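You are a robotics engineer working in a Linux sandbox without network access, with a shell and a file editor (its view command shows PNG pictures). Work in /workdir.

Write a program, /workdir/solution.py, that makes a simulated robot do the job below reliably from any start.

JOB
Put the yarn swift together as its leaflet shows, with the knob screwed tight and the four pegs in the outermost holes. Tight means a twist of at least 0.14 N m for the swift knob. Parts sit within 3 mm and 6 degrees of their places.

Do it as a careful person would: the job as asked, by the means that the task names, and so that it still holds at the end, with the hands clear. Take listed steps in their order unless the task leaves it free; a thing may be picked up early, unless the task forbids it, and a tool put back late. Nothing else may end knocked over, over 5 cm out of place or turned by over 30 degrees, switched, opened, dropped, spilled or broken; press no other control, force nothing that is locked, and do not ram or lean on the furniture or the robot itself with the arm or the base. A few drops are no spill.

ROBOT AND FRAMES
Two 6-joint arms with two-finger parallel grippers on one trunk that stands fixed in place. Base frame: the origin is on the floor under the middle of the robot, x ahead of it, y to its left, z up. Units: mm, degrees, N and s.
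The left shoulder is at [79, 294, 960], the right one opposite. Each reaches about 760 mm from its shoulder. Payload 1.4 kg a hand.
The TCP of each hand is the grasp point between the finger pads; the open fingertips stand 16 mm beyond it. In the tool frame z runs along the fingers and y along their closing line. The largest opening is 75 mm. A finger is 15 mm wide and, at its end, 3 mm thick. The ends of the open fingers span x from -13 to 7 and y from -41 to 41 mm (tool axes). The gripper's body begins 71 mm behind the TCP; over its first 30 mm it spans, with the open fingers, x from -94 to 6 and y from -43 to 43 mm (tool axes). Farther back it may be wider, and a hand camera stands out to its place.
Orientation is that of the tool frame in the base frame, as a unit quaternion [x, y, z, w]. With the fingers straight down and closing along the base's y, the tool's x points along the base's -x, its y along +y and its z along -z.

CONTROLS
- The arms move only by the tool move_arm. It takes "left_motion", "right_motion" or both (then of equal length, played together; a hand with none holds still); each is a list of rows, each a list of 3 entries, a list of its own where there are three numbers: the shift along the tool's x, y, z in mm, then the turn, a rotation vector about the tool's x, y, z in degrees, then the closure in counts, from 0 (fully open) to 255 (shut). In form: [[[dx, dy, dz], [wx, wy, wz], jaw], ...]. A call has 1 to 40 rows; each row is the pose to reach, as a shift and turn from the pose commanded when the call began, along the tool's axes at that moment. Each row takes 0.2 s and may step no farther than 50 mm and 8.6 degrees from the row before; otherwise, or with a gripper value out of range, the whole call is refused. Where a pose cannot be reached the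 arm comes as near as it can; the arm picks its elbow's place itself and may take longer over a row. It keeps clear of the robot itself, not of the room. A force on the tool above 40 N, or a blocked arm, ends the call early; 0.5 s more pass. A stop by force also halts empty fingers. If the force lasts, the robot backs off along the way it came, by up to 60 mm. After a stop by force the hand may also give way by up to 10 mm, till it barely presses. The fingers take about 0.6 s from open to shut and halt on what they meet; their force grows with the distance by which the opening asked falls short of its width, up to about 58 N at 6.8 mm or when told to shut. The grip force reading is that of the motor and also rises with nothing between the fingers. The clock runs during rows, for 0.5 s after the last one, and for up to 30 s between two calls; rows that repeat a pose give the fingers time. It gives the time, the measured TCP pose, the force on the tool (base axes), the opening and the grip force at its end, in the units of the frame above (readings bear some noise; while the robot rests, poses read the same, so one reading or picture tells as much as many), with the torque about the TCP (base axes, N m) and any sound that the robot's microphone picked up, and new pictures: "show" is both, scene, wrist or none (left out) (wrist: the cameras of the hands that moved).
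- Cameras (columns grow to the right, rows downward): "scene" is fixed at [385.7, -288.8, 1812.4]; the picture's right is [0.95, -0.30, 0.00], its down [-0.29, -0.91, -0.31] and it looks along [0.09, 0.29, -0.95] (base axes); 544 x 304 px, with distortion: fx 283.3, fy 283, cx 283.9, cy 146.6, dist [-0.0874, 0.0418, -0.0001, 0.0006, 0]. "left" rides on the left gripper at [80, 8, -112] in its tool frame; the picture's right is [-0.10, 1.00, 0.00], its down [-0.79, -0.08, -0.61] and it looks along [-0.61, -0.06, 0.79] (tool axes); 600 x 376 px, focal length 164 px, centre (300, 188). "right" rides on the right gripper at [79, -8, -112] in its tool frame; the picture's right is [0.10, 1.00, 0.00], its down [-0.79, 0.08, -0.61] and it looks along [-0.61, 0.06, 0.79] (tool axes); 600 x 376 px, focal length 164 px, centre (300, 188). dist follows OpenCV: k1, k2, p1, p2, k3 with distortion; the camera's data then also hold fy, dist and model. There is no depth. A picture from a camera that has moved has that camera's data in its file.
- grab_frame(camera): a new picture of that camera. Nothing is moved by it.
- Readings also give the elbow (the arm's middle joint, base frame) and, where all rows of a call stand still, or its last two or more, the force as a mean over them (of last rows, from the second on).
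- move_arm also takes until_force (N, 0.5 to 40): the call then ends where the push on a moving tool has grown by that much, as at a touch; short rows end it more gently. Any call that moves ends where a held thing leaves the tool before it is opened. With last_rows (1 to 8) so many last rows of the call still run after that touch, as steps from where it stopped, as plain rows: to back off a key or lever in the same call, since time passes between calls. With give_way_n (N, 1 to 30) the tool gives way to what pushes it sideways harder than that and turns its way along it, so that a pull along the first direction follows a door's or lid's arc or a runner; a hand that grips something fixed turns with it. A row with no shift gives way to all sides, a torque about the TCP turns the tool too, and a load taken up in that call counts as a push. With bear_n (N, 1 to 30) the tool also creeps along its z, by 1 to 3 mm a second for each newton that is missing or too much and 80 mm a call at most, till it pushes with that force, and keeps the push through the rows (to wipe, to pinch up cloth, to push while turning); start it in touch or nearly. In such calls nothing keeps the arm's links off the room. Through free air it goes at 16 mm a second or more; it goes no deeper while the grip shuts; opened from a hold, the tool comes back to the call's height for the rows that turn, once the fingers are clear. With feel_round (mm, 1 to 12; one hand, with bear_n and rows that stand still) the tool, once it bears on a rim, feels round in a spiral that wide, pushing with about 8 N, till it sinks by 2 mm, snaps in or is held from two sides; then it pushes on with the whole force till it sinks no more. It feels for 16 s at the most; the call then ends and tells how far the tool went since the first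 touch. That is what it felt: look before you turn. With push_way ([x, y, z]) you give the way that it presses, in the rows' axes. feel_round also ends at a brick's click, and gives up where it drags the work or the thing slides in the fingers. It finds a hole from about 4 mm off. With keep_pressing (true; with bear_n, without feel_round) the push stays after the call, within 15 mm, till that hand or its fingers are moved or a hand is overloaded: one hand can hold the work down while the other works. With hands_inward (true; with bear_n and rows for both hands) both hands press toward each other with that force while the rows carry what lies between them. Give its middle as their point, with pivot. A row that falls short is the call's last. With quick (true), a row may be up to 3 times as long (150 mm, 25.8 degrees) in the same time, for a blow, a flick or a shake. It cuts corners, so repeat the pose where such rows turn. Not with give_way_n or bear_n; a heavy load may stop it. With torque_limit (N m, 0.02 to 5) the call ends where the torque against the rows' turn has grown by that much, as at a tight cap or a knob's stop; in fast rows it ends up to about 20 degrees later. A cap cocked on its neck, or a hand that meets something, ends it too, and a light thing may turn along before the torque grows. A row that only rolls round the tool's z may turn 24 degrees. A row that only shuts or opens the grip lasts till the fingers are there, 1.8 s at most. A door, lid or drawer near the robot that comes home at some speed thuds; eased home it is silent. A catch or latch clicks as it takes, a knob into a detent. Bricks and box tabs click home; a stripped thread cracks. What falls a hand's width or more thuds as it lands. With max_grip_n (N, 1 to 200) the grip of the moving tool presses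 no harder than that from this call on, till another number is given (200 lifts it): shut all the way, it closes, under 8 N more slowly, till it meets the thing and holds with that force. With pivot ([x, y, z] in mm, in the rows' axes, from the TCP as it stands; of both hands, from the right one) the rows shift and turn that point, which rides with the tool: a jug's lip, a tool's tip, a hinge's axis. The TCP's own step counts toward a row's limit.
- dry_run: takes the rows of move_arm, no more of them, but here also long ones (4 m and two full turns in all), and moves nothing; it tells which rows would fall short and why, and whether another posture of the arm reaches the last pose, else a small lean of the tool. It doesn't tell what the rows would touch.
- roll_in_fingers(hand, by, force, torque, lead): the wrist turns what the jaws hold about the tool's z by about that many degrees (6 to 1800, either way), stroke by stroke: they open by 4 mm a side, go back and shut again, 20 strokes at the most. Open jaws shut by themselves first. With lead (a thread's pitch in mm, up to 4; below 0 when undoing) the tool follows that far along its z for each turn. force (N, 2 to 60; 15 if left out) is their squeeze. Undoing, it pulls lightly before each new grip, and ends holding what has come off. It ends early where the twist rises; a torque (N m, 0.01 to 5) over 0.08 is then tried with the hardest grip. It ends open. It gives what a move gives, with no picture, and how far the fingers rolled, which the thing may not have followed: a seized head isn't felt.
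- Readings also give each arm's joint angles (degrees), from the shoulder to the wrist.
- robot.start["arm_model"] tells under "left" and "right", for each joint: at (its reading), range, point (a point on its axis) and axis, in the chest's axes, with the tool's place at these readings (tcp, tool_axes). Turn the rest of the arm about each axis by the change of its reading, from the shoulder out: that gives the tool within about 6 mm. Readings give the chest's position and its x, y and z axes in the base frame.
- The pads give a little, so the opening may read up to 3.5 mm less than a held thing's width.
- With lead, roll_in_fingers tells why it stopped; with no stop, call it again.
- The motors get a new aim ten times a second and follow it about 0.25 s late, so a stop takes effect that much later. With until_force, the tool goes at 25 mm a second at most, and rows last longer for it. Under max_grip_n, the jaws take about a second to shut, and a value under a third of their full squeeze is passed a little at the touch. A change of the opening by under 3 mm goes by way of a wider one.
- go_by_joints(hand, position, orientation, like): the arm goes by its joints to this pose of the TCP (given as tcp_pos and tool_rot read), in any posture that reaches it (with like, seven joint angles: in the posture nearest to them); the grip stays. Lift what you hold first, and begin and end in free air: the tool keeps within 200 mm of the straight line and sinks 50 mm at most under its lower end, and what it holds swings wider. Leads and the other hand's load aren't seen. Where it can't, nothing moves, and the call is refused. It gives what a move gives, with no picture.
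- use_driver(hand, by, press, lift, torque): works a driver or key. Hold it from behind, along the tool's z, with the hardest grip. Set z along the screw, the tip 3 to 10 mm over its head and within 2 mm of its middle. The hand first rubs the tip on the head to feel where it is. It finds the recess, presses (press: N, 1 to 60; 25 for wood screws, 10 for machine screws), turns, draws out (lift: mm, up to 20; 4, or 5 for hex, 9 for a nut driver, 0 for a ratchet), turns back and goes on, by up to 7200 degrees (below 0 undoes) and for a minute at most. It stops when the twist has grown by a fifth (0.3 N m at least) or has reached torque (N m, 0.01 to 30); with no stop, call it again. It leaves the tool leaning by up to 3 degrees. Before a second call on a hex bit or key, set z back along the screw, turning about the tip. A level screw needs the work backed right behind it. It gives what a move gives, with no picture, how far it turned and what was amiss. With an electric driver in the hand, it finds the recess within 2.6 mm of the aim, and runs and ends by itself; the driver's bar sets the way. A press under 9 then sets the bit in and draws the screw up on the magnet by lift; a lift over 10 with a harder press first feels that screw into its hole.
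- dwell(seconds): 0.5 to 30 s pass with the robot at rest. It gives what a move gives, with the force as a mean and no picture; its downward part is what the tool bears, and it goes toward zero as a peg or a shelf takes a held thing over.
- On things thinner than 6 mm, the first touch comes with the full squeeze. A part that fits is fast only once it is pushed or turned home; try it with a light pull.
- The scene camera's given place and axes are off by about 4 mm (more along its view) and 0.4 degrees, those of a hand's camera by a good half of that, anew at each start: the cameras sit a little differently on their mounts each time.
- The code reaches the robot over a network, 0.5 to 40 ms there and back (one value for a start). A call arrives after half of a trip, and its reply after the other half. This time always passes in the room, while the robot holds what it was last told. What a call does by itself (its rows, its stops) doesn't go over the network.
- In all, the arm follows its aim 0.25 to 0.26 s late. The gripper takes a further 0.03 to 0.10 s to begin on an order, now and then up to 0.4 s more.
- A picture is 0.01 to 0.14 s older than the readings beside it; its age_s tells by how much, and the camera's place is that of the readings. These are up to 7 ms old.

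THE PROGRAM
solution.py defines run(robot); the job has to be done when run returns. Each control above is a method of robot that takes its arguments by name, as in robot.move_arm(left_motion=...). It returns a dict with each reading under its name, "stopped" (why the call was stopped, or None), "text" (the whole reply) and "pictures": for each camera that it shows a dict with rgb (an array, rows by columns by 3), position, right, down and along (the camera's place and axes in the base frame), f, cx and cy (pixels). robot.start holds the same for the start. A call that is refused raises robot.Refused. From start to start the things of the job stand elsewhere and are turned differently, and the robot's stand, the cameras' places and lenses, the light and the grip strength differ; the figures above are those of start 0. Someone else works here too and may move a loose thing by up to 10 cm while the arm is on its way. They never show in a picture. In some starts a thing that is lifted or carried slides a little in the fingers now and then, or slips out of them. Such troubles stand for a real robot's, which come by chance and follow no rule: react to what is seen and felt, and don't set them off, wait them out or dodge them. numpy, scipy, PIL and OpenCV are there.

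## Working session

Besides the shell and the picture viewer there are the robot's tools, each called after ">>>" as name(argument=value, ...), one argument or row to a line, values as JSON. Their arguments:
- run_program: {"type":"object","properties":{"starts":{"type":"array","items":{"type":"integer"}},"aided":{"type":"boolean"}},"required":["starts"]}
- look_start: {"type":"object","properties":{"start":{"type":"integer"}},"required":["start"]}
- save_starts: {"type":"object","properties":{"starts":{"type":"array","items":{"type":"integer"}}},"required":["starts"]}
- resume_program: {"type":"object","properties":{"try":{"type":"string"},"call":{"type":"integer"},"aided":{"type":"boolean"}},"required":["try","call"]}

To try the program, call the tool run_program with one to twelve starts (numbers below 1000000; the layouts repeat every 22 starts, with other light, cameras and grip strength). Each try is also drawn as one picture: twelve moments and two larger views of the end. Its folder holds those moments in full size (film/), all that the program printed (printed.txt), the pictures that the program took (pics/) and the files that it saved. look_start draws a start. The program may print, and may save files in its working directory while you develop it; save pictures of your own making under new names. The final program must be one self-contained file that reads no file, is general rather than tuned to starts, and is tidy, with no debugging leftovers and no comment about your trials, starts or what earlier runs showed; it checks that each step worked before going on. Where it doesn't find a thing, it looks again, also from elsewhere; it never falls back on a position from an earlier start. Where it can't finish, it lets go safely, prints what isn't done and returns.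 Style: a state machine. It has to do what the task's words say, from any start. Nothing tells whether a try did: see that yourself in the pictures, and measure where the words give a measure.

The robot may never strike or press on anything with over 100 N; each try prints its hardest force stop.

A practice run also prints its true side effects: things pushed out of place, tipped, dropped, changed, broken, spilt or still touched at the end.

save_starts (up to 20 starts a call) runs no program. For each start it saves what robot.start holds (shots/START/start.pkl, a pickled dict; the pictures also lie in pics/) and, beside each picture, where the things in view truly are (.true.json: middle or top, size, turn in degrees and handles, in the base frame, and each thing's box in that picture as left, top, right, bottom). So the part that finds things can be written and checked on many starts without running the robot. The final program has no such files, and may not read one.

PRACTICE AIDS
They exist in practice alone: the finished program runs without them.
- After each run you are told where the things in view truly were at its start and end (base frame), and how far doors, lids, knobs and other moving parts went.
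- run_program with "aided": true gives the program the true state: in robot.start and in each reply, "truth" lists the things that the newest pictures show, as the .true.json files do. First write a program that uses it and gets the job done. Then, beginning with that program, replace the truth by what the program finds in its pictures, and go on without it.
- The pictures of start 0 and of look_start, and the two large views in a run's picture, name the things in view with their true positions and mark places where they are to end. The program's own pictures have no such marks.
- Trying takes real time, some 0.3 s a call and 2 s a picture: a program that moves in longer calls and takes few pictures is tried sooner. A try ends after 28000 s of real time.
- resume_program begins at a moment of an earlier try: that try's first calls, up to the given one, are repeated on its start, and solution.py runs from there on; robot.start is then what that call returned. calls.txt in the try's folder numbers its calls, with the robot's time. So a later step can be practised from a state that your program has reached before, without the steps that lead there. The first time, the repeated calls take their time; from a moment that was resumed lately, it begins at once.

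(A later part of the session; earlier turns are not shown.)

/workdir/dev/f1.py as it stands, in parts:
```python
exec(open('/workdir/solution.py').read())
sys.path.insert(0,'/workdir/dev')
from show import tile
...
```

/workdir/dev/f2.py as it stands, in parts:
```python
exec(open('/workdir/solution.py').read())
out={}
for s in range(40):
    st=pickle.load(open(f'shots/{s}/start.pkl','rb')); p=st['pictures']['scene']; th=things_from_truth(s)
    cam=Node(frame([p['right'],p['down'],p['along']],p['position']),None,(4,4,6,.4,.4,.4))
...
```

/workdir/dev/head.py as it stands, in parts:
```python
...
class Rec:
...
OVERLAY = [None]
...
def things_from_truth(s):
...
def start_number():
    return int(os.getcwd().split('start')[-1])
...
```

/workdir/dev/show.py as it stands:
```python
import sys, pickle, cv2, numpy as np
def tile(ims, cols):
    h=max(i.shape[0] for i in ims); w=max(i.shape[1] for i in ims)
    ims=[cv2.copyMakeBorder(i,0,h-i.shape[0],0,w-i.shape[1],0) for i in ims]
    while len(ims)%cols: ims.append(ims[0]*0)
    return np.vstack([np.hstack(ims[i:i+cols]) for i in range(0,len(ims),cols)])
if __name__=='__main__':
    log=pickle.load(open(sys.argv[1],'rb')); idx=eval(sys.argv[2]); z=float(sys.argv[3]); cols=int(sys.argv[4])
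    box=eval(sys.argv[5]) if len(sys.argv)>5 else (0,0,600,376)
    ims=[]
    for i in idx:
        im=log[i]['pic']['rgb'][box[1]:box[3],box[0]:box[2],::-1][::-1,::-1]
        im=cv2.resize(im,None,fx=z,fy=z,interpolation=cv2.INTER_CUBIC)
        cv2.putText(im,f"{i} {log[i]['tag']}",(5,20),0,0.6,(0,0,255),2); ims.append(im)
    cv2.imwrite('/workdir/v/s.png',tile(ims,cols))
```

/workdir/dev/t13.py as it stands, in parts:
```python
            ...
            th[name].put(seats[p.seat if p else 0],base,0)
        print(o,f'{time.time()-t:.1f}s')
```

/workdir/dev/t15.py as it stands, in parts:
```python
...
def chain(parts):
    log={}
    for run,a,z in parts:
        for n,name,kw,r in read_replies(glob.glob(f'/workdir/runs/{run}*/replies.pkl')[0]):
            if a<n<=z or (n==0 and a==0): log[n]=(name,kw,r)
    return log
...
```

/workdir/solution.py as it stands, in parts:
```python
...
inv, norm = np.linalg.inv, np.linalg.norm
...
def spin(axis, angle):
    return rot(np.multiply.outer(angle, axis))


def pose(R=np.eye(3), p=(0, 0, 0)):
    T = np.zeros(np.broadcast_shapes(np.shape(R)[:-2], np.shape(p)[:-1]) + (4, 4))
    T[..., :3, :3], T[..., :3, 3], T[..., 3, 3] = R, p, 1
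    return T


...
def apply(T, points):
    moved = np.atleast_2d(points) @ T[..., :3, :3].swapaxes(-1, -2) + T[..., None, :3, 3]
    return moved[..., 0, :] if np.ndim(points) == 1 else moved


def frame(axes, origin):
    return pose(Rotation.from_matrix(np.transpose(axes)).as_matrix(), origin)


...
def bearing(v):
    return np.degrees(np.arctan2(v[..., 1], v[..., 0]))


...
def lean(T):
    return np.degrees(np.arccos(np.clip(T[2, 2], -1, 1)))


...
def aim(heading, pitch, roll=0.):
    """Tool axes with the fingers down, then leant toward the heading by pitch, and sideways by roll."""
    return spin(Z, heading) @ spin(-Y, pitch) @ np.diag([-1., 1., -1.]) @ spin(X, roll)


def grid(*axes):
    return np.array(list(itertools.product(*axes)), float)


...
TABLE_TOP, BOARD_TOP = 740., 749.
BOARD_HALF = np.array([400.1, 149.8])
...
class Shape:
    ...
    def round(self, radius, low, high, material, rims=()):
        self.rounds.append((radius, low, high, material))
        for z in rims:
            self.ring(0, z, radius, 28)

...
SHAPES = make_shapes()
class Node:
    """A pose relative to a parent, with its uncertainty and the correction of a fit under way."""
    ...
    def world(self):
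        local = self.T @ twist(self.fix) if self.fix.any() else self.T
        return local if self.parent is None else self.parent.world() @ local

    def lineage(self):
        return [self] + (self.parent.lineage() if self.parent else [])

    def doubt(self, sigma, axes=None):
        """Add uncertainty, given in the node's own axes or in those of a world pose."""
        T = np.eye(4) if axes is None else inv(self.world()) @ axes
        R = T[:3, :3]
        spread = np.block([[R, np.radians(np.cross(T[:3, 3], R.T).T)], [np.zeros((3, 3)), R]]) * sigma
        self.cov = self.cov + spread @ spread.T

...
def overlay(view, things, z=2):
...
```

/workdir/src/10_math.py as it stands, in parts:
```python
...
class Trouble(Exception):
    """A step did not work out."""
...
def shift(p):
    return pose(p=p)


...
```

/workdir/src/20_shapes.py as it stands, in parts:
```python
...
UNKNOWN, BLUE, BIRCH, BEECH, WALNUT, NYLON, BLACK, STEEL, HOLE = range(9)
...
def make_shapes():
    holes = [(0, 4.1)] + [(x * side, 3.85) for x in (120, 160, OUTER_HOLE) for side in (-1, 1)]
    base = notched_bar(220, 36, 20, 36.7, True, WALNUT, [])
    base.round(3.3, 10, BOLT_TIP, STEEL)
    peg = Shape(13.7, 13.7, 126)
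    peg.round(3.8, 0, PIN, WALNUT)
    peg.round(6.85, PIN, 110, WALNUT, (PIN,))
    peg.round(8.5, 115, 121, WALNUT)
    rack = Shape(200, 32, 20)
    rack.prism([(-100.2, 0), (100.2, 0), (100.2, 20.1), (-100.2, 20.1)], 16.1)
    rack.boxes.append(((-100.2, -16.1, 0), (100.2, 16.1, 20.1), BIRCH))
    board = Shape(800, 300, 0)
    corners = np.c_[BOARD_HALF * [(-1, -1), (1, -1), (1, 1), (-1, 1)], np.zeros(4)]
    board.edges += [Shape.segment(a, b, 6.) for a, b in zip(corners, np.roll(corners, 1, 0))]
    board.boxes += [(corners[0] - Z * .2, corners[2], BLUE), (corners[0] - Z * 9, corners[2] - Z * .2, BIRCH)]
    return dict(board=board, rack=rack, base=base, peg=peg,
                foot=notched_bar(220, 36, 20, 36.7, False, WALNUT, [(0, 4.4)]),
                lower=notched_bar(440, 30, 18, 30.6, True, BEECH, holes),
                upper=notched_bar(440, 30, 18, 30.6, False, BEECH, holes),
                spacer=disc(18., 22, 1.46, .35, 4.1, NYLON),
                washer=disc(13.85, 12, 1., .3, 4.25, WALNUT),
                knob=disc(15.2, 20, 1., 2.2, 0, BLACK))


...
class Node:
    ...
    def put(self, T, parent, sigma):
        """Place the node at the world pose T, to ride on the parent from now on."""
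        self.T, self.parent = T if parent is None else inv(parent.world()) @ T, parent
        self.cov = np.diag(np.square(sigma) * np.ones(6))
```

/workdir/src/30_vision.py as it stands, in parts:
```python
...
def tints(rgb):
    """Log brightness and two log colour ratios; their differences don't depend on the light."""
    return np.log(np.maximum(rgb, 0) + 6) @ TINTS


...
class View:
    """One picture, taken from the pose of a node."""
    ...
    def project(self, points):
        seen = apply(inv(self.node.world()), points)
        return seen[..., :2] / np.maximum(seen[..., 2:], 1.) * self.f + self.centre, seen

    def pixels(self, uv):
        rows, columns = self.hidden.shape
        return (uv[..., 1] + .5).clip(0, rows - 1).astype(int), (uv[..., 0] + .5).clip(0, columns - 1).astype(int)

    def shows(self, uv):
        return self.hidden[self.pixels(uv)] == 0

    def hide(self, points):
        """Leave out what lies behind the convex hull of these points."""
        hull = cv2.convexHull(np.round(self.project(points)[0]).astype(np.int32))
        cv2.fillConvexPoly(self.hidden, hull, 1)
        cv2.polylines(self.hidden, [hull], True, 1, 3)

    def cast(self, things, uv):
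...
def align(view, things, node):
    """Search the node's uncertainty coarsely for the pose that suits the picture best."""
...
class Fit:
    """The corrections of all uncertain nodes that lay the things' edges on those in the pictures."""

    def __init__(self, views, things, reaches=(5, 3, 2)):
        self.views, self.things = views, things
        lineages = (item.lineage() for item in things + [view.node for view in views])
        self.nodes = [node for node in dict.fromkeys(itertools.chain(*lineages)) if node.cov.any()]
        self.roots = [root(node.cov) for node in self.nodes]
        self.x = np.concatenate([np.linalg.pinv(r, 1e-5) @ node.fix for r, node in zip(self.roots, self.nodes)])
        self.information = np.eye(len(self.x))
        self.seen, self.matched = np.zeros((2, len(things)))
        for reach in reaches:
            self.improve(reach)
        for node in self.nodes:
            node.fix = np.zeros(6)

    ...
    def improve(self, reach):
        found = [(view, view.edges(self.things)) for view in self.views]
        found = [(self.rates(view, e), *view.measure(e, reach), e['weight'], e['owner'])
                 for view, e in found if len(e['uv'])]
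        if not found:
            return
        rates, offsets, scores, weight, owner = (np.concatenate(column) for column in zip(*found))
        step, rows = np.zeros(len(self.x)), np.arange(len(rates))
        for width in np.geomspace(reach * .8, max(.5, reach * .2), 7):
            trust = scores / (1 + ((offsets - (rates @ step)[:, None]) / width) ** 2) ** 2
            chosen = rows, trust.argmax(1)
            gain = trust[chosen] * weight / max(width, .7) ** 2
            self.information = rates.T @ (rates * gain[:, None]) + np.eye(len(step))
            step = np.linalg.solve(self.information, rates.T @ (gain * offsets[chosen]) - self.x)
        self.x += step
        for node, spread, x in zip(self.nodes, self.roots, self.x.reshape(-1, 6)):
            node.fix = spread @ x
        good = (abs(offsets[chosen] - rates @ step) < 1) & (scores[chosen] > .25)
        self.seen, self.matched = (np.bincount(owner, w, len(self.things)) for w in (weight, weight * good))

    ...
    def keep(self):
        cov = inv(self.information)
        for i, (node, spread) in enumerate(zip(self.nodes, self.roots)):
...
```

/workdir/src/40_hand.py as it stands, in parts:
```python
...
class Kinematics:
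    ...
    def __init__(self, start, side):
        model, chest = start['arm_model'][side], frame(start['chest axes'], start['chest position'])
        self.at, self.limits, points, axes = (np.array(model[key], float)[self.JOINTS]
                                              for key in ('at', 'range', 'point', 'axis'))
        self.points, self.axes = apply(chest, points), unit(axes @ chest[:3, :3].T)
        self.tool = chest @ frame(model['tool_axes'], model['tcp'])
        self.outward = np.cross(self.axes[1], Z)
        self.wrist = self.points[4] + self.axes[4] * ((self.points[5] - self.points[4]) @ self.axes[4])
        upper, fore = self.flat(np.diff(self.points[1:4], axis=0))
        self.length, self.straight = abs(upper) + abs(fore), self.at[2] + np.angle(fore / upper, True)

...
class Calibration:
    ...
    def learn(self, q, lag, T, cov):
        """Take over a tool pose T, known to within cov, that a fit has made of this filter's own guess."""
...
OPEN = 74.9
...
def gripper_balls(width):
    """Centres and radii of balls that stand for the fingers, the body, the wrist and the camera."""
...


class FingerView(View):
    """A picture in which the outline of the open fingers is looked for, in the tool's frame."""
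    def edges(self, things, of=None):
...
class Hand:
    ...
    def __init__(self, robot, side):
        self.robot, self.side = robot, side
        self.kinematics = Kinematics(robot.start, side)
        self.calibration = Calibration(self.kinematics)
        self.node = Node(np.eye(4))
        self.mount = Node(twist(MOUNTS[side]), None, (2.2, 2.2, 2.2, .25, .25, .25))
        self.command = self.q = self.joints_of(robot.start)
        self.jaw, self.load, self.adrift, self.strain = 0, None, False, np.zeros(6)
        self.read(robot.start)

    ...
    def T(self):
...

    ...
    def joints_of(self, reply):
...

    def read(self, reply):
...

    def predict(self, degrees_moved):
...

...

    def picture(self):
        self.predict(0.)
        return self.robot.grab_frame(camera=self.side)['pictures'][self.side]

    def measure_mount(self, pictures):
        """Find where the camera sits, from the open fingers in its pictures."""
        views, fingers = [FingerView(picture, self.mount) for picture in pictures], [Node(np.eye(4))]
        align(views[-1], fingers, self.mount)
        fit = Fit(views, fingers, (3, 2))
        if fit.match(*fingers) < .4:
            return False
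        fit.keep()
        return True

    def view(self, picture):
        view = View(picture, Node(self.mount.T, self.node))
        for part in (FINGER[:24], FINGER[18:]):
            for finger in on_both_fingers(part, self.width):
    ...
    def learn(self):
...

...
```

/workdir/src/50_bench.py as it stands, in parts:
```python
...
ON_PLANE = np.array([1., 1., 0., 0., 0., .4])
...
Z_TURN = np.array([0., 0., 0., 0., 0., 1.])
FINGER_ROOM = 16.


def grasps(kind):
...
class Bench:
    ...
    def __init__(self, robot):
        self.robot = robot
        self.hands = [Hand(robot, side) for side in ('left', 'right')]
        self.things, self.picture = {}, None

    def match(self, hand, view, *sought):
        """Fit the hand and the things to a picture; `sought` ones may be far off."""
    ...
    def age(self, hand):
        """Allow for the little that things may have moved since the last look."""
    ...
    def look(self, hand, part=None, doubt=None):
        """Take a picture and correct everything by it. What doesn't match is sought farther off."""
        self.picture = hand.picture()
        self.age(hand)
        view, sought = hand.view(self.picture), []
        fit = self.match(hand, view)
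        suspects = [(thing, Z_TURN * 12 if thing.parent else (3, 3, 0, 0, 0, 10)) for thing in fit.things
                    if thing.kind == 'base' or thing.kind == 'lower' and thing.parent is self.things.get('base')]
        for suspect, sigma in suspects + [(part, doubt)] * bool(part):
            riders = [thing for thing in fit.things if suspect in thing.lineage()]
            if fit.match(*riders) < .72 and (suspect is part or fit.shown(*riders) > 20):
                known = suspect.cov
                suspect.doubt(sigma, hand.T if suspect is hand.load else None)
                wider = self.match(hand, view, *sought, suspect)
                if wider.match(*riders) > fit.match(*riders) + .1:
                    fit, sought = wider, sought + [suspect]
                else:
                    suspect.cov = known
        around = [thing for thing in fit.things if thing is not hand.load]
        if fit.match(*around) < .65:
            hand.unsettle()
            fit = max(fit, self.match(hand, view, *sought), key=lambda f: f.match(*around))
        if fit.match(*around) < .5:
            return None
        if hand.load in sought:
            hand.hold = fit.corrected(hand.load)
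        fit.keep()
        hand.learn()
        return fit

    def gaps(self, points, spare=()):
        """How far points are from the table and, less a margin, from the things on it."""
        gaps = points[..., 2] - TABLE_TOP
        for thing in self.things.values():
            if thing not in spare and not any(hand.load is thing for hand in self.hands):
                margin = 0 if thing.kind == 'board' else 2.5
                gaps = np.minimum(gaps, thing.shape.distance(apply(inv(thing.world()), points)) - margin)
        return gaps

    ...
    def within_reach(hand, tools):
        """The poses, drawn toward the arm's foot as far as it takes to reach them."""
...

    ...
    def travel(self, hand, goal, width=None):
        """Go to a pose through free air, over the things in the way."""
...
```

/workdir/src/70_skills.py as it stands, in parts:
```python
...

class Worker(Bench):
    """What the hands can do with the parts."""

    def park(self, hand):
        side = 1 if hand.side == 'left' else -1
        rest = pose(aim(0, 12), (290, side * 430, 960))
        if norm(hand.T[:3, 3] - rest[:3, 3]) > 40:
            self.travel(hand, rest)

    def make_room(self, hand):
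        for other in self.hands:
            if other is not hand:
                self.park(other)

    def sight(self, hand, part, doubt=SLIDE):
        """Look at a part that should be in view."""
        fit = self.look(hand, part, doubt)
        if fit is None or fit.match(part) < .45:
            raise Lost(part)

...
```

```bash
cd /workdir; cat > src/60_find.py <<'E'
# -------------------------------------------------------------------------------------- finding

CELL = 4.
PLAN_X, PLAN_Y = np.arange(240, 841, CELL), np.arange(-720, 621, CELL)
PLAN = grid(PLAN_X, PLAN_Y)
LIGHT_WOOD, DARK_WOOD = (.25, .6, .03), (-.33, .73, -.04)
TINT_BESIDE_BOARD = dict(lower=LIGHT_WOOD, upper=LIGHT_WOOD, rack=LIGHT_WOOD, base=DARK_WOOD, foot=DARK_WOOD,
                         washer=DARK_WOOD, peg=DARK_WOOD, spacer=(.48, .33, 0), knob=(-.8, .21, -.03))


def on_plan(height):
    return np.c_[PLAN, np.full(len(PLAN), height)]


def blobs(likeness, weight, length, width, yaws, rim=14):
    """The best places for a bar or disc in a plan of the bench: score, x, y and yaw."""
    weight, likeness = (a.reshape(len(PLAN_X), -1).astype(np.float32) for a in (weight, likeness))
    reach = int((np.hypot(length, width) / 2 + rim) / CELL) + 2
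    offsets = grid(*[np.arange(-reach, reach + 1) * CELL] * 2)
    scores = []
    for yaw in yaws:
        local = offsets @ spin(Z, yaw)[:2, :2]
        out = (abs(local) - (length / 2, width / 2)).max(1) if length > width else norm(local, axis=1) - width / 2
        means = []
        for zone, least in ((out < -2, .55), ((out > 3) & (out < 3 + rim), .3)):
            kernel = (zone / zone.sum()).reshape(2 * reach + 1, -1).astype(np.float32)
            seen, found = (cv2.filter2D(a, -1, kernel, borderType=cv2.BORDER_CONSTANT) for a in (weight, weight * likeness))
            means.append(found / np.maximum(seen, least))
        scores.append(means[0] - means[1])
    score, yaw = np.max(scores, 0).ravel(), np.array(yaws)[np.argmax(scores, 0).ravel()]
    peaks = []
    while len(peaks) < 4 and score.max() > .15:
        i = score.argmax()
        peaks.append((score[i], *PLAN[i], yaw[i]))
        local = (PLAN - PLAN[i]) @ spin(Z, yaw[i])[:2, :2]
        score[(abs(local) < (length * .7, width)).all(1)] = 0
    return peaks


class Finder(Bench):
    """Finds the things in the pictures, without knowing where they are."""

    def __init__(self, robot):
        super().__init__(robot)
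        picture = robot.start['pictures']['scene']
        self.scene_camera = Node(frame([picture[axis] for axis in ('right', 'down', 'along')], picture['position']))

    def scene(self):
        """A new picture from the fixed camera, with the robot's arms left out."""
        view = View(self.robot.grab_frame(camera='scene')['pictures']['scene'], self.scene_camera)
        for hand in self.hands:
            for points in hand.limbs():
                view.hide(points)
        return view

    def find_board(self, view):
        uv = view.project(on_plan(BOARD_TOP))[0]
        bright, red, green = tints(view.soft)[view.pixels(uv)].T
        peaks = blobs((bright > 4.1) & (red < -.02) & (abs(green) < .11), view.shows(uv), *2 * BOARD_HALF,
                      np.arange(-110, -69, 2), 30)
        if not peaks or peaks[0][0] < .35:
            return False
        _, x, y, yaw = peaks[0]
        board = Node(pose(spin(Z, yaw), (x, y, BOARD_TOP)), None, ON_PLANE * 4, 'board')
        align(view, [board], board)
        Fit([view], [board]).keep()
        board.cov = np.zeros((6, 6))
        self.scene_camera.doubt((3, 3, 6, .3, .3, .1))
        fit = Fit([view], [board])
        if fit.match(board) < .5:
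            return False
        fit.keep()
        self.things['board'] = board
        return True

    def candidates(self, kind, views, others):
        """Places where something of the part's colour and size lies."""
        shape, board = SHAPES[kind], self.things['board']
        points = on_plan(BOARD_TOP + min(shape.height, 20) / 2)
        over_board = (abs(apply(inv(board.T), points)[:, :2]) < BOARD_HALF).all(1)
        likeness, weight, clear = np.zeros((3, len(points)))
        for view in views:
            uv, seen = view.project(points)
            free = view.shows(uv, [apply(thing.world(), thing.shape.hull()) for thing in others if thing is not board])
            tint = tints(view.soft)[view.pixels(uv)]
            if (free & over_board).sum() > 500:
                unlike = (tint - np.median(tint[free & over_board], 0) - TINT_BESIDE_BOARD[kind]) / (.24, .2, .1)
                sharpness = free * view.f * (view.node.world()[2, 3] - BOARD_TOP) / (seen ** 2).sum(1)
                likeness += sharpness * np.exp(-(unlike ** 2).sum(1) / 2)
                weight += sharpness
        usable = (weight > .05) & (over_board | (TINT_BESIDE_BOARD[kind] is not LIGHT_WOOD))
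        return blobs(likeness / (weight + 1e-6), usable, shape.length, shape.width,
                     np.arange(-90, 90, 3) if shape.boxes else [0])

    def rests(self, kind, x, y, yaw):
        """Ways in which a part may lie near a place, on the board, on the table or leaning on the board's edge."""
        shape, board, flat = SHAPES[kind], self.things['board'].T, spin(Z, yaw)
        local = apply(inv(board), np.array([x, y, 0]))[:2]
        edge = np.argmax(abs(local) - BOARD_HALF)
        outward, beyond = board[:3, edge] * np.sign(local[edge]), abs(local[edge]) - BOARD_HALF[edge]
        reach = abs(outward @ flat[:, :2]) @ (shape.length, shape.width) / 2 if shape.boxes else shape.width / 2
        half, step = shape.height / 2, BOARD_TOP - TABLE_TOP - 1
        tilts = np.geomspace(np.radians(47), np.arcsin(step / 2 / reach), 30)
        overhangs = step / np.tan(tilts) - reach * np.cos(tilts) + half * np.sin(tilts)
        ways = {}
        for change in (0, -4, 4):
            centre = np.array([x, y, 0]) + outward * change
            if beyond + change < 1:
                ways.setdefault('board', (pose(flat, centre + Z * BOARD_TOP), (3, 3, 0, 0, 0, 1.5)))
            elif beyond + change > reach:
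                ways.setdefault('table', (pose(flat, centre + Z * (TABLE_TOP + 1)), (3, 3, 1, 0, 0, 1.5)))
            else:
                tilt = np.interp(beyond + change, overhangs, tilts)
                R = spin(np.cross(Z, outward), np.degrees(tilt)) @ flat
                centre[2] = TABLE_TOP + 1 + reach * np.sin(tilt) + half * np.cos(tilt)
                ways[change] = pose(R, centre - R[:, 2] * half), (2, 2, 1.5, 5, 1.5 if shape.boxes else 5, 1.5)
        return [Node(T, None, sigma, kind) for T, sigma in ways.values()]

    def settle(self, part, views, others):
        """Fit a guessed part to the pictures; gives the share of its edges that they bear out."""
        def shown(view):
            return view.edges(others + [part], [part])['weight'].sum()

        align(max(views, key=shown), others + [part], part)
        fit = Fit(views, others + [part], (3, 2), part)
        fit.keep()
        return fit.match(part) * min(fit.shown(part) / 3, 1)

    def find(self, name, views):
        """Look for a part all over the bench; tells whether it was found."""
        kind, last = name.rstrip('1234'), self.things.get(name)
        others = [thing for thing in self.things.values() if last is None or last not in thing.lineage()]
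        best, most = None, .75
        for score, x, y, yaw in self.candidates(kind, views, others):
            far = last is not None and norm(last.world()[:2, 3] - (x, y)) > 150
            for guess in self.rests(kind, x, y, yaw) if score + .9 > most else ():
                merit = score + self.settle(guess, views, others) - .15 * far
                if merit > most:
                    best, most = guess, merit
        if best:
            part = self.things.setdefault(name, best)
            part.T, part.cov, part.parent = best.T, best.cov * 4, None
        return best is not None

    def tell_apart(self, views, *names):
        """Swap two bars of one size if their notches suit the pictures better that way."""
        def evidence():
            fit = Fit(views, list(self.things.values()), (2,), a, b)
            return fit.shown(a, b) * (fit.match(a, b) - .6)

        a, b = (self.things[name] for name in names)
        before = evidence()
        a.T, a.cov, b.T, b.cov = b.T, b.cov, a.T, a.cov
        if evidence() < before:
            a.T, a.cov, b.T, b.cov = b.T, b.cov, a.T, a.cov

    def park(self, hand):
        """Draw a hand back; the left one no farther out than the board goes, as the room may end there."""
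        end = self.things['board'].T[1, 3] + BOARD_HALF[0] if self.things else 0
        rest = pose(aim(0, 8), (285, np.clip(end, 280, 440), 970)) if hand.side == 'left' else pose(aim(-25, 8), (250, -490, 970))
        if norm(hand.T[:3, 3] - rest[:3, 3]) > 40:
            self.travel(hand, rest)

    def overlook(self, hand, count=2):
        """Pictures from high above the hand's half of the board."""
        side, (x, y) = 1 if hand.side == 'left' else -1, self.things['board'].T[:2, 3]
        views = []
        for heading, pitch, ahead, aside, height in ((20, 0, -110, 290, 970), (55, 20, -90, 190, 945),
                                                     (0, 10, -160, 200, 990), (35, -10, -40, 260, 950)):
            if len(views) < count:
                tool = pose(aim(-side * heading, pitch), (x + ahead, y * .7 + side * aside, height))
                self.travel(hand, self.within_reach(hand, tool), OPEN)
                if self.look(hand):
                    views.append(self.view)
        return views
E
python3 - <<'E'
p='src/30_vision.py'; s=open(p).read()
s=s.replace('''    def shows(self, uv):
        return self.hidden[self.pixels(uv)] == 0

    def hide(self, points):
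        """Leave out what lies behind the convex hull of these points."""
        hull = cv2.convexHull(np.round(self.project(points)[0]).astype(np.int32))
        cv2.fillConvexPoly(self.hidden, hull, 1)
        cv2.polylines(self.hidden, [hull], True, 1, 3)
''','''    def shows(self, uv, hulls=()):
        """Whether these pixels are neither left out nor behind one of the hulls."""
        hidden = self.hidden.copy()
        for points in hulls:
            self.hide(points, hidden)
        return hidden[self.pixels(uv)] == 0

    def hide(self, points, mask=None):
        """Leave out what lies behind the convex hull of these points."""
        uv, seen = self.project(points)
        if (seen[:, 2] > 1).any():
            hull = cv2.convexHull(np.round(uv[seen[:, 2] > 1].clip(-9000, 9000)).astype(np.int32))
            cv2.polylines(cv2.fillConvexPoly(self.hidden if mask is None else mask, hull, 1), [hull], True, 1, 3)
''')
s=s.replace('''        return seen[..., :2] / np.maximum(seen[..., 2:], 1.) * self.f + self.centre, seen
''','''        return seen[..., :2] / np.maximum(seen[..., 2:], 1.) * self.f + self.centre, seen
''')
s=s.replace('''    """The corrections of all uncertain nodes that lay the things' edges on those in the pictures."""

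    def __init__(self, views, things, reaches=(5, 3, 2)):
        self.views, self.things = views, things
        lineages = (item.lineage() for item in things + [view.node for view in views])
        self.nodes = [node for node in dict.fromkeys(itertools.chain(*lineages)) if node.cov.any()]
''','''    """The corrections of all uncertain nodes, or only of some, that lay the things' edges on those seen."""

    def __init__(self, views, things, reaches=(5, 3, 2), *only):
        self.views, self.things, self.only = views, things, only or None
        lineages = (item.lineage() for item in things + [view.node for view in views])
        self.nodes = [node for node in only or dict.fromkeys(itertools.chain(*lineages)) if node.cov.any()]
''')
s=s.replace("found = [(view, view.edges(self.things)) for view in self.views]","found = [(view, view.edges(self.things, self.only)) for view in self.views]")
open(p,'w').write(s)

p='src/40_hand.py'; s=open(p).read()
s=s.replace('''    def picture(self):
        self.predict(0.)
        return self.robot.grab_frame(camera=self.side)['pictures'][self.side]

    def measure_mount(self, pictures):
        """Find where the camera sits, from the open fingers in its pictures."""
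        views, fingers = [FingerView(picture, self.mount) for picture in pictures], [Node(np.eye(4))]
        align(views[-1], fingers, self.mount)
        fit = Fit(views, fingers, (3, 2))
        if fit.match(*fingers) < .4:
            return False
        fit.keep()
        return True

    def view(self, picture):
        view = View(picture, Node(self.mount.T, self.node))
''','''    def limbs(self):
        """Sets of points whose hulls hold the arm's links."""
        links, cube = self.kinematics.links(self.true_q), grid(*[(-1, 1)] * 3)
        joints = [apply(link, point) for link, point in zip(links, self.kinematics.points[:5])]
        balls = gripper_balls(OPEN)
        gripper = apply(self.T, (balls[:, None, :3] + (balls[:, None, 3:] + 8) * cube).reshape(-1, 3))
        return [np.vstack([a + 48 * cube, b + 48 * cube]) for a, b in zip(joints, joints[1:])] + [gripper]

    def measure_mount(self, picture):
        """Find where the camera sits, from the open fingers in its pictures."""
        self.finger_views.append(FingerView(picture, self.mount))
        fingers = [Node(np.eye(4))]
        align(self.finger_views[-1], fingers, self.mount)
        fit = Fit(self.finger_views, fingers, (3, 2))
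        if fit.match(*fingers) > .4:
            fit.keep()
            self.finger_views = None

    def view(self):
        """A new picture from the hand's camera, with the gripper left out."""
        picture = self.robot.grab_frame(camera=self.side)['pictures'][self.side]
        self.predict(0.)
        if self.finger_views and self.width > OPEN - 1:
            self.measure_mount(picture)
        view = View(picture, Node(self.mount.T, self.node))
''')
s=s.replace('''        self.command = self.q = self.joints_of(robot.start)
''','''        self.finger_views = [FingerView(robot.start['pictures'][side], self.mount)]
        self.command = self.q = self.joints_of(robot.start)
''')
open(p,'w').write(s)

p='src/50_bench.py'; s=open(p).read()
s=s.replace("self.things, self.picture = {}, None","self.things, self.view = {}, None")
s=s.replace('''        self.picture = hand.picture()
        self.age(hand)
        view, sought = hand.view(self.picture), []
''','''        view, sought = hand.view(), []
        self.age(hand)
''')
s=s.replace('''        fit.keep()
        hand.learn()
        return fit
''','''        fit.keep()
        hand.learn()
        view.node, self.view = Node(view.node.world()), view
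        return fit
''')
s=s.replace('''        """How far points are from the table and, less a margin, from the things on it."""
        gaps = points[..., 2] - TABLE_TOP
''','''        """How far points are from the table, the robot's stand and, less a margin, from the things."""
        gaps = np.minimum(points[..., 2] - TABLE_TOP, np.maximum(points[..., 0] - STAND_FRONT, points[..., 2] - STAND_TOP))
''')
s=s.replace("FINGER_ROOM = 16.\n","FINGER_ROOM = 16.\nSTAND_FRONT, STAND_TOP = 155., 895.\n")
open(p,'w').write(s)

p='src/70_skills.py'; s=open(p).read()
a=s.index("    def park(self, hand):"); e=s.index("    def make_room(")
s=s[:a]+s[e:]
s=s.replace("class Worker(Bench):","class Worker(Finder):")
open(p,'w').write(s)
E
cat > dev/f3.py <<'E'
exec(open('/workdir/solution.py').read())
class Still:
    def __init__(s, st): s.start = st
    def grab_frame(s, camera): return s.start
for s in eval(sys.argv[1]):
    st=pickle.load(open(f'shots/{s}/start.pkl','rb')); th=things_from_truth(s); t=time.time()
    b=Worker(Still(st)); v=b.scene(); ok=b.find_board(v)
    if not ok: print(s,'NO BOARD'); continue
    B=b.things['board'].T; W=th['board'].T@inv(B)
    o=f'{s:2d} board {(B[:2,3]-th["board"].T[:2,3]).round(0)} {bearing(B[:3,0])+90:.1f} '
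    for n in ('lower','upper','rack','base','foot','spacer','knob','washer'):
        b.find(n,[v])
    for pair in (('lower','upper'),('base','foot')):
        if all(n in b.things for n in pair): b.tell_apart([v],*pair)
    for n in ('lower','upper','rack','base','foot','spacer','knob','washer'):
        if n not in b.things: o+=f'| {n} NONE '; continue
        if n not in th: o+=f'| {n} ?? '; continue
        c=lambda T: apply(T,Z*min(SHAPES[n].height,22)/2)
        d=c(W@b.things[n].world())-c(th[n].world())
        if norm(d)>3.5: o+=f'| {n} {d.round(0)} '
        if lean(b.things[n].T)>2: o+=f'({n} {lean(b.things[n].T):.0f}) '
    print(o,f'{time.time()-t:.1f}s')
E
dev/mk dev/head.py; python3 dev/f3.py "range(40)"
```

```text
 0 board [ 3. -3.] -0.1 | rack [ 3. -7.  0.] | spacer [-1.  4.  2.] (spacer 30)  7.9s
 1 board [ -2. -10.] -0.5 | foot [-16. -57.   0.]  7.9s
 2 board [11. -8.] 0.2 | lower [0. 7. 0.] | upper [-0. 12.  0.] | rack [-1.  8.  0.] | base [ 79. -69.   0.] | foot [-0.  4.  0.] | spacer [-1.  4.  1.]  7.9s
 3 board [-2. -0.] 0.3 | lower [ 65. -56.   0.] | upper [-60.  69.   0.] | rack [-1.  4.  0.] | base [ 23. 392.   0.] (foot 9) (spacer 17)  9.0s
 4 board [5. 4.] 0.2 | lower [ 68. -54.   0.] | upper [-61.  63.   0.] | foot [-0.  8.  0.] | spacer [3. 4. 0.] | knob [-2.  6.  0.] | washer [3. 5. 0.]  8.5s
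 5 board [-6.  0.] -0.1 | base [2. 3. 0.] | foot [1. 8. 0.] (foot 4) | spacer [198.  64.  -8.] | knob [1. 5. 0.] | washer [0. 8. 0.]  7.8s
 6 board [-4. -8.] -0.4 | lower [ 64. -55.   0.] | upper [-57. -47.   0.] | rack NONE | base [ -49. -267.    0.] | foot [  6. 840.  -8.] | spacer [0. 5. 1.] | washer [216. 439.  -8.]  10.0s
 7 board [4. 1.] 0.0 | rack [-5. -3.  0.] | base [ 8. -8.  0.] (washer 24)  9.2s
 8 board [ 4. -8.] -0.1 | upper [-173.  181.    0.] | rack [ 180. -161.    0.] | base [ -28. -333.    0.] | foot NONE | spacer [0. 5. 0.] | knob [0. 5. 0.] | washer [-1.  4.  0.]  9.1s
 9 board [-3. -3.] 0.1 | foot NONE | spacer NONE | washer [157. 359.   9.]  9.9s
10 board [3. 4.] 0.2 | foot [ -0. -49.   0.] | spacer [188. 406.  -8.] | washer [414. 226.   1.]  8.8s
11 board [ 6. -2.] -0.2  7.3s
12 board [ 6. -4.] 0.1 | foot [-1. -9.  0.] | spacer NONE (washer 40)  9.0s
13 board [ 2. -6.] 0.1 | lower [0. 4. 0.] | upper [3. 4. 0.] | base [1. 4. 0.] | foot [1. 6. 0.] | spacer [1. 6. 0.] | knob [-1.  7.  0.] | washer [1. 4. 0.]  9.3s
14 board [-7. 14.] 0.1 | lower [ 66. -57.   0.] | upper [-60.  63.   0.] | foot [1. 5. 0.] | spacer [1. 5. 0.] | knob [2. 4. 1.] | washer [3. 4. 0.]  8.0s
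15 board [0. 1.] 0.0 | lower [0. 4. 0.] | upper [5. 3. 0.] | foot [1. 8. 0.] | spacer [1. 6. 0.] | knob [-2.  9.  0.]  8.7s
16 board [-1.  5.] -0.2 | base [ 5. -5.  0.] | spacer [ 5. -4.  0.]  10.6s
17 board [ 7. -6.] -0.7 | upper [ 2. -3.  0.] | base [ 4. -4.  0.] | foot [ 82. 842.  -8.] | spacer NONE | knob [11. 58.  0.]  10.5s
18 board [1. 2.] 0.3 | lower [-0.  5.  0.] | upper [1. 6. 0.] | foot [-1.  6.  0.] | spacer [0. 6. 0.] | knob [-2.  5.  0.] | washer [-1. 11.  2.]  8.6s
19 board [0. 1.] -0.1 | base [  40. -435.   -3.] (base 2) | foot NONE  7.1s
20 board [0. 5.] 0.4 | lower [-1.  7.  0.] | upper [1. 7. 0.] | rack [  1. -21.   0.] | base [-16. -18.   0.] | foot [0. 9. 1.] | spacer [-3. 10.  3.] | knob [3. 7. 0.] | washer [-2.  7.  0.]  7.3s
21 board [-3. -3.] 0.3 | upper [4. 0. 0.] | rack NONE (knob 21)  7.9s
22 board [-4.  6.] -0.5 | base [ 61. -60.   0.] | foot [ 4. -2.  0.] | spacer [ 5. -0.  1.] (spacer 21) | knob [ 4. -1.  0.] | washer [ 4. -1.  0.]  8.8s
23 board [-0. -3.] 0.4 | spacer [ 5. -5.  0.]  7.5s
24 board [14. -8.] 0.2 | lower [ 62. -60.   0.] | upper [-59.  60.   0.]  6.9s
25 board [ 6. -2.] -0.1 | lower [-1.  7.  0.] | upper [-2.  7.  0.] | rack [0. 9. 0.] | base [5. 4. 0.] | foot [0. 9. 1.] (foot 6) | spacer [-1.  7.  1.] (spacer 14) | knob [-2.  7.  0.] | washer [357. 291.  -8.]  7.1s
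26 board [-11. -13.] 0.2 | lower [-1.  4.  0.] | upper [-1.  7.  0.] | base [-22.  25.   0.] | foot [0. 8. 0.] | spacer [-1.  8.  0.] | knob NONE | washer [-1.  7.  0.]  6.8s
27 board [0. 2.] -0.1 | foot [ 4. -2. -0.] (foot 6) | spacer NONE | washer [221. 438.  -8.]  7.0s
28 board [-6. -2.] 0.2 | lower [0. 6. 0.] | upper [3. 6. 0.] | foot [1. 6. 0.] | spacer [2. 8. 1.] | knob [1. 6. 0.] | washer [-0.  6.  0.]  7.4s
29 board [5. 4.] -0.2 | base [ 10. -12.   0.] | washer [ 3. -2.  2.]  7.3s
30 board [3. 0.] -0.2 | base [ 4. -0.  0.] | foot [1. 6. 0.] | spacer [1. 5. 0.] | knob [1. 5. 0.] | washer [0. 5. 0.]  7.3s
31 board [ 1. -3.] -0.2 | upper [5. 1. 0.] | foot [275. 899.  -6.] | spacer [376. 460.  -8.] | knob [-229.  532.   -8.]  7.1s
32 board [ 1. -8.] -0.1 | upper [-2.  3.  0.] | foot [ -0. -30.   0.] | spacer [281. 486.  -8.] | knob [-1.  7.  0.] | washer [416. 226.   1.]  6.8s
33 board [-2. -6.] -0.3 | upper [-2.  4.  0.] | base [ -2. -11.   0.] | foot [-1.  4.  0.] | spacer [-1.  5.  0.]  6.9s
34 board [ -7. -11.] 0.4 | lower [-1.  6.  0.] | upper [-1.  7.  0.] | rack [1. 5. 0.] | base [-26.  38.   0.] | foot [-0.  8.  0.] | spacer NONE | knob [-3.  9.  0.] | washer [1. 8. 1.] (washer 38)  8.8s
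35 board [-3.  3.] 0.4 | upper [6. 1. 0.]  10.9s
36 board [-12.   4.] -0.3 | foot [-1.  3.  0.] | knob [4. 9. 5.] (knob 19)  10.6s
37 board [ 3. 15.] -0.2 | lower [ 4. -2.  0.] | upper [ 4. -2.  0.] | rack [ 5. -0.  0.] | base [ 5. -5.  0.] | foot [ 2. -5.  0.] | spacer [ 6. -4.  0.] | knob [ 3. -3.  0.]  11.7s
38 board [-7. -6.] -0.3  10.8s
39 NO BOARD
```

```bash
cd /workdir; cat > dev/f4.py <<'E'
exec(open('/workdir/solution.py').read())
sys.path.insert(0,'/workdir/dev')
from show import tile
class Still:
    def __init__(s, st): s.start = st
    def grab_frame(s, camera): return s.start
ims=[]
for s in eval(sys.argv[1]):
    st=pickle.load(open(f'shots/{s}/start.pkl','rb')); th=things_from_truth(s)
    b=Worker(Still(st)); v=b.scene(); ok=b.find_board(v); B=b.things.get('board',th['board'])
    im=overlay(v,[B],3); c=(v.project(B.T[:3,3])[0]*3).astype(int)
    im=cv2.copyMakeBorder(im,500,500,500,500,0)[c[1]+200:c[1]+800,c[0]+50:c[0]+950].copy(); cv2.putText(im,str(s),(5,22),0,.7,(0,0,255),2); ims.append(im)
cv2.imwrite('v/s.png',tile(ims,2))
E
python3 dev/f4.py "(20,28,37,39)"
```

```text
(no output)
```

View /workdir/v/s.png

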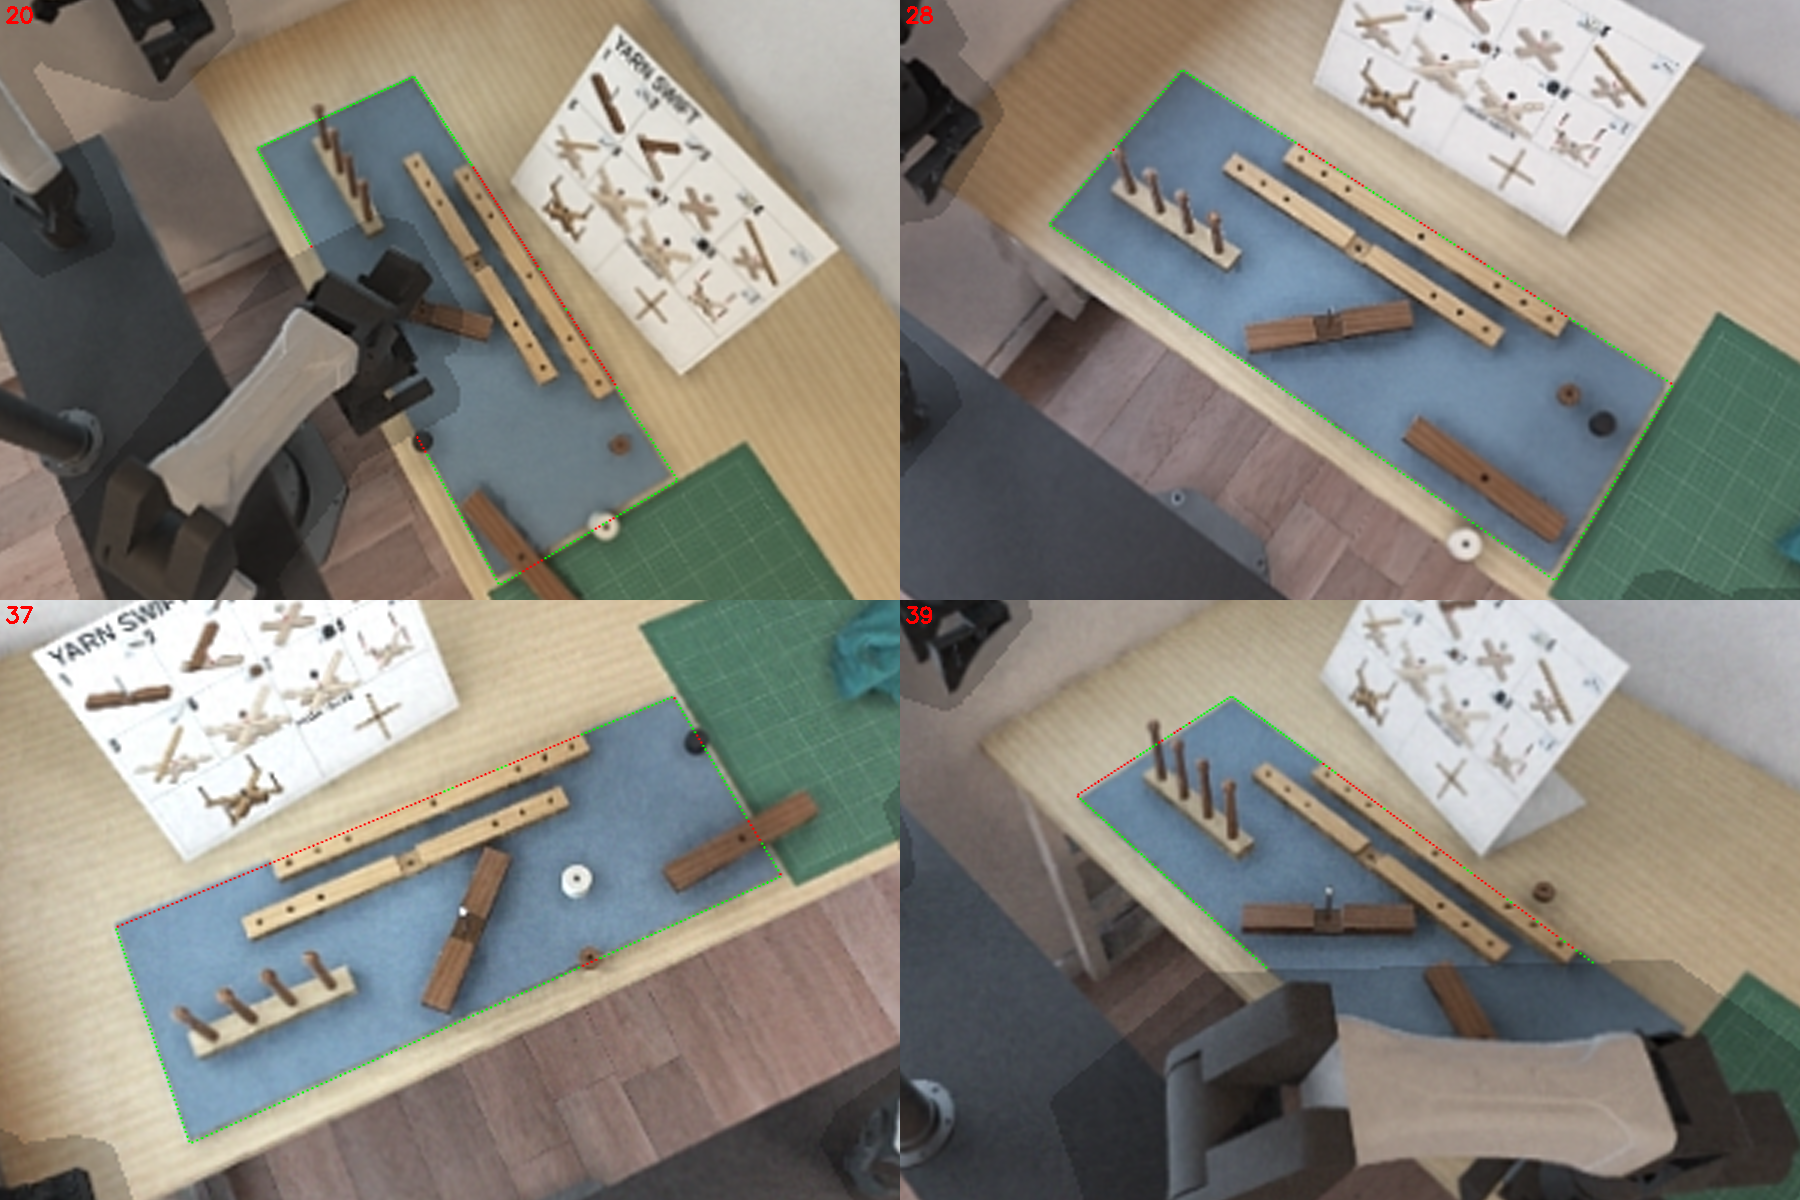

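```bash
cd /workdir; python3 - <<'E'
p='src/20_shapes.py'; s=open(p).read()
s=s.replace("""    board.boxes += [(corners[0] - Z * .2, corners[2], BLUE), (corners[0] - Z * 9, corners[2] - Z * .2, BIRCH)]
""","""    board.boxes += [(corners[0] - Z * .2, corners[2], BLUE), (corners[0] - Z * 9, corners[2] - Z * .2, BIRCH),
                    (corners[0] - (16, 16, 12), corners[2] + (16, 16, -9), BIRCH)]
""")
open(p,'w').write(s)
p='src/60_find.py'; s=open(p).read()
s=s.replace('''        self.scene_camera = Node(frame([picture[axis] for axis in ('right', 'down', 'along')], picture['position']))
''','''        self.given_camera = frame([picture[axis] for axis in ('right', 'down', 'along')], picture['position'])
        self.scene_camera = Node(self.given_camera)
''')
a=s.index("    def find_board("); e=s.index("    def candidates(")
s=s[:a]+'''    def find_board(self, view):
        """Place the board, and the fixed camera by it; gives the share of its edges that were seen."""
        self.scene_camera.put(self.given_camera, None, 0)
        uv = view.project(on_plan(BOARD_TOP))[0]
        bright, red, green = tints(view.soft)[view.pixels(uv)].T
        peaks = blobs((bright > 4.1) & (red < -.02) & (abs(green) < .11), view.shows(uv), *2 * BOARD_HALF,
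                      np.arange(-110, -69, 2), 30)
        if not peaks or peaks[0][0] < .35:
            return 0
        _, x, y, yaw = peaks[0]
        board = self.things['board'] = Node(pose(spin(Z, yaw), (x, y, BOARD_TOP)), None, ON_PLANE * 4, 'board')
        self.scene_camera.doubt((1, 1, 8, .1, .1, 0))
        for node in (board, self.scene_camera):
            align(view, [board], node)
        fit = Fit([view], [board])
        fit.keep()
        board.cov, self.scene_camera.cov = np.zeros((6, 6)), np.diag([1, 1, 1, .01, .01, .01])
        return fit.match(board)

'''+s[e:]
s=s.replace('''    def overlook(''','''    def survey(self):
        """Find all things and calibrate both arms by them."""
        self.things = {}
        self.find_board(self.scene())
        for hand in self.hands:
            self.park(hand)
        views = [self.scene()]
        if self.find_board(views[0]) < .4:
            raise Trouble('the parts board is not to be seen')
        for name in BARS:
            self.find(name, views)
        for hand in self.hands:
            self.make_room(hand)
            seen = self.overlook(hand)
            if len(seen) < 2:
                raise Trouble(f'the {hand.side} camera does not make out the board')
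            views += seen
        for name in BARS + DISCS:
            if name not in self.things and not self.find(name, views):
                self.search(name)
        self.tell_apart(views, 'lower', 'upper')
        self.tell_apart(views, 'base', 'foot')

    def search(self, name):
        raise Trouble(f'the {name} is not to be found')

    def make_room(self, hand):
        for other in self.hands:
            if other is not hand:
                self.park(other)

    def overlook(''')
s=s.replace('''        if best:
            part = self.things.setdefault(name, best)
            part.T, part.cov, part.parent = best.T, best.cov * 4, None
''','''        if best:
            part = self.things.setdefault(name, best)
            part.T, part.cov, part.parent = best.T, best.cov * 4, None
            if kind == 'rack':
                for peg, x in zip(PEGS, (75, 25, -25, -75)):
                    self.things.setdefault(peg, Node(shift((x, 0, 4)), part, (.3, .3, 0, .7, .7, 0), 'peg'))
''')
s=s.replace("CELL = 4.\n","BARS, DISCS = ('lower', 'upper', 'rack', 'base', 'foot'), ('spacer', 'knob', 'washer')\nPEGS = ('peg1', 'peg2', 'peg3', 'peg4')\nCELL = 4.\n")
open(p,'w').write(s)
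p='src/70_skills.py'; s=open(p).read()
a=s.index("    def make_room("); e=s.index("    def sight(")
s=s[:a]+s[e:]
open(p,'w').write(s)
E
cat > dev/x17.py <<'E'
def report(b, s):
    th = things_from_truth(s); B = b.things['board'].T; W = th['board'].T @ inv(B)
    o = f'board {(B[:2,3]-th["board"].T[:2,3]).round(0)} {bearing(B[:3,0])+90:.1f} '
    for n in BARS + DISCS:
        if n not in b.things: o += f'| {n} NONE '; continue
        if n not in th: o += f'| {n} ?? '; continue
        c = lambda T: apply(T, Z * min(SHAPES[n].height, 22) / 2)
        d = c(W @ b.things[n].world()) - c(th[n].world())
        if norm(d) > 2.5: o += f'| {n} {d.round(0)} '
        if lean(b.things[n].T) > 2: o += f'({n} {lean(b.things[n].T):.0f}) '
    return o
def run(robot):
    robot = Rec(robot); OVERLAY[0] = (robot, 'ov'); b = Worker(robot)
    try: b.survey()
    except Trouble as e: print('TROUBLE', e)
    print(report(b, start_number()))
E
dev/mk dev/head.py dev/x17.py; python3 dev/f3.py "(2,4,13,15,18,20,25,26,28,34,37,39)"
```

```text
 2 board [11. -7.] 0.2 | lower [ 65. -48.   0.] | upper [-61.  67.   0.] | rack [-1.  7.  0.] | foot [-1.  4.  0.] | spacer [-2.  4.  1.]  11.1s
 4 board [5. 7.] 0.2 | upper [ 6. -0.  0.] | spacer [ 3. -2.  0.]  10.7s
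13 board [ 1. -4.] 0.1 | upper [7. 2. 0.] | base [ 4. -1.  0.]  11.6s
15 board [0. 4.] 0.0 | upper [5. 2. 0.] | spacer [1. 3. 0.]  10.6s
18 board [0. 4.] 0.3 | base [ 2. -4.  0.] | washer [-1.  4.  2.]  10.7s
20 board [-0.  9.] 0.4 | upper [ 5. -0.  0.] | rack [  0. -20.   0.] | base [ 24. -18.   0.] | spacer [-2. -3. -0.] (spacer 15)  9.6s
25 board [5. 0.] -0.1 | lower [ 63. -61.   0.] | upper [-61.  60.   0.] | base [ -14. -417.   -2.] (base 5) | foot [ 19. 415.   2.] | spacer [-4.  0. -3.] | washer [361. 289.  -8.]  12.3s
26 board [-11. -12.] 0.2 | lower [ 66. -59.   0.] | upper [-61.  61.   0.] | base [-6. 11.  0.] | knob NONE  9.6s
28 board [-6. -2.] 0.2 | upper [5. 1. 0.]  10.5s
34 board [-8. -6.] 0.4 | lower [ 66. -60.   0.] | upper [-61.  61.   0.] | base [-25.  34.   0.] | spacer NONE (washer 40)  11.0s
37 board [ 4. 14.] -0.2 | lower [ 4. -1.  0.] | upper [ 7. -3.  0.] | rack [ 4. -1.  0.] | base [ 6. -7.  0.] | foot [ 2. -4.  0.] | spacer [ 4. -2.  0.]  10.7s
39 board [-21.   4.] -3.7 | lower [21.  4.  0.] | upper [24. 16.  0.] | rack [ 6. -5.  0.] | base [ 26. -10.   0.] | foot NONE | spacer NONE | knob [117.  97.  -8.] | washer [37. 11.  1.]  11.7s
```

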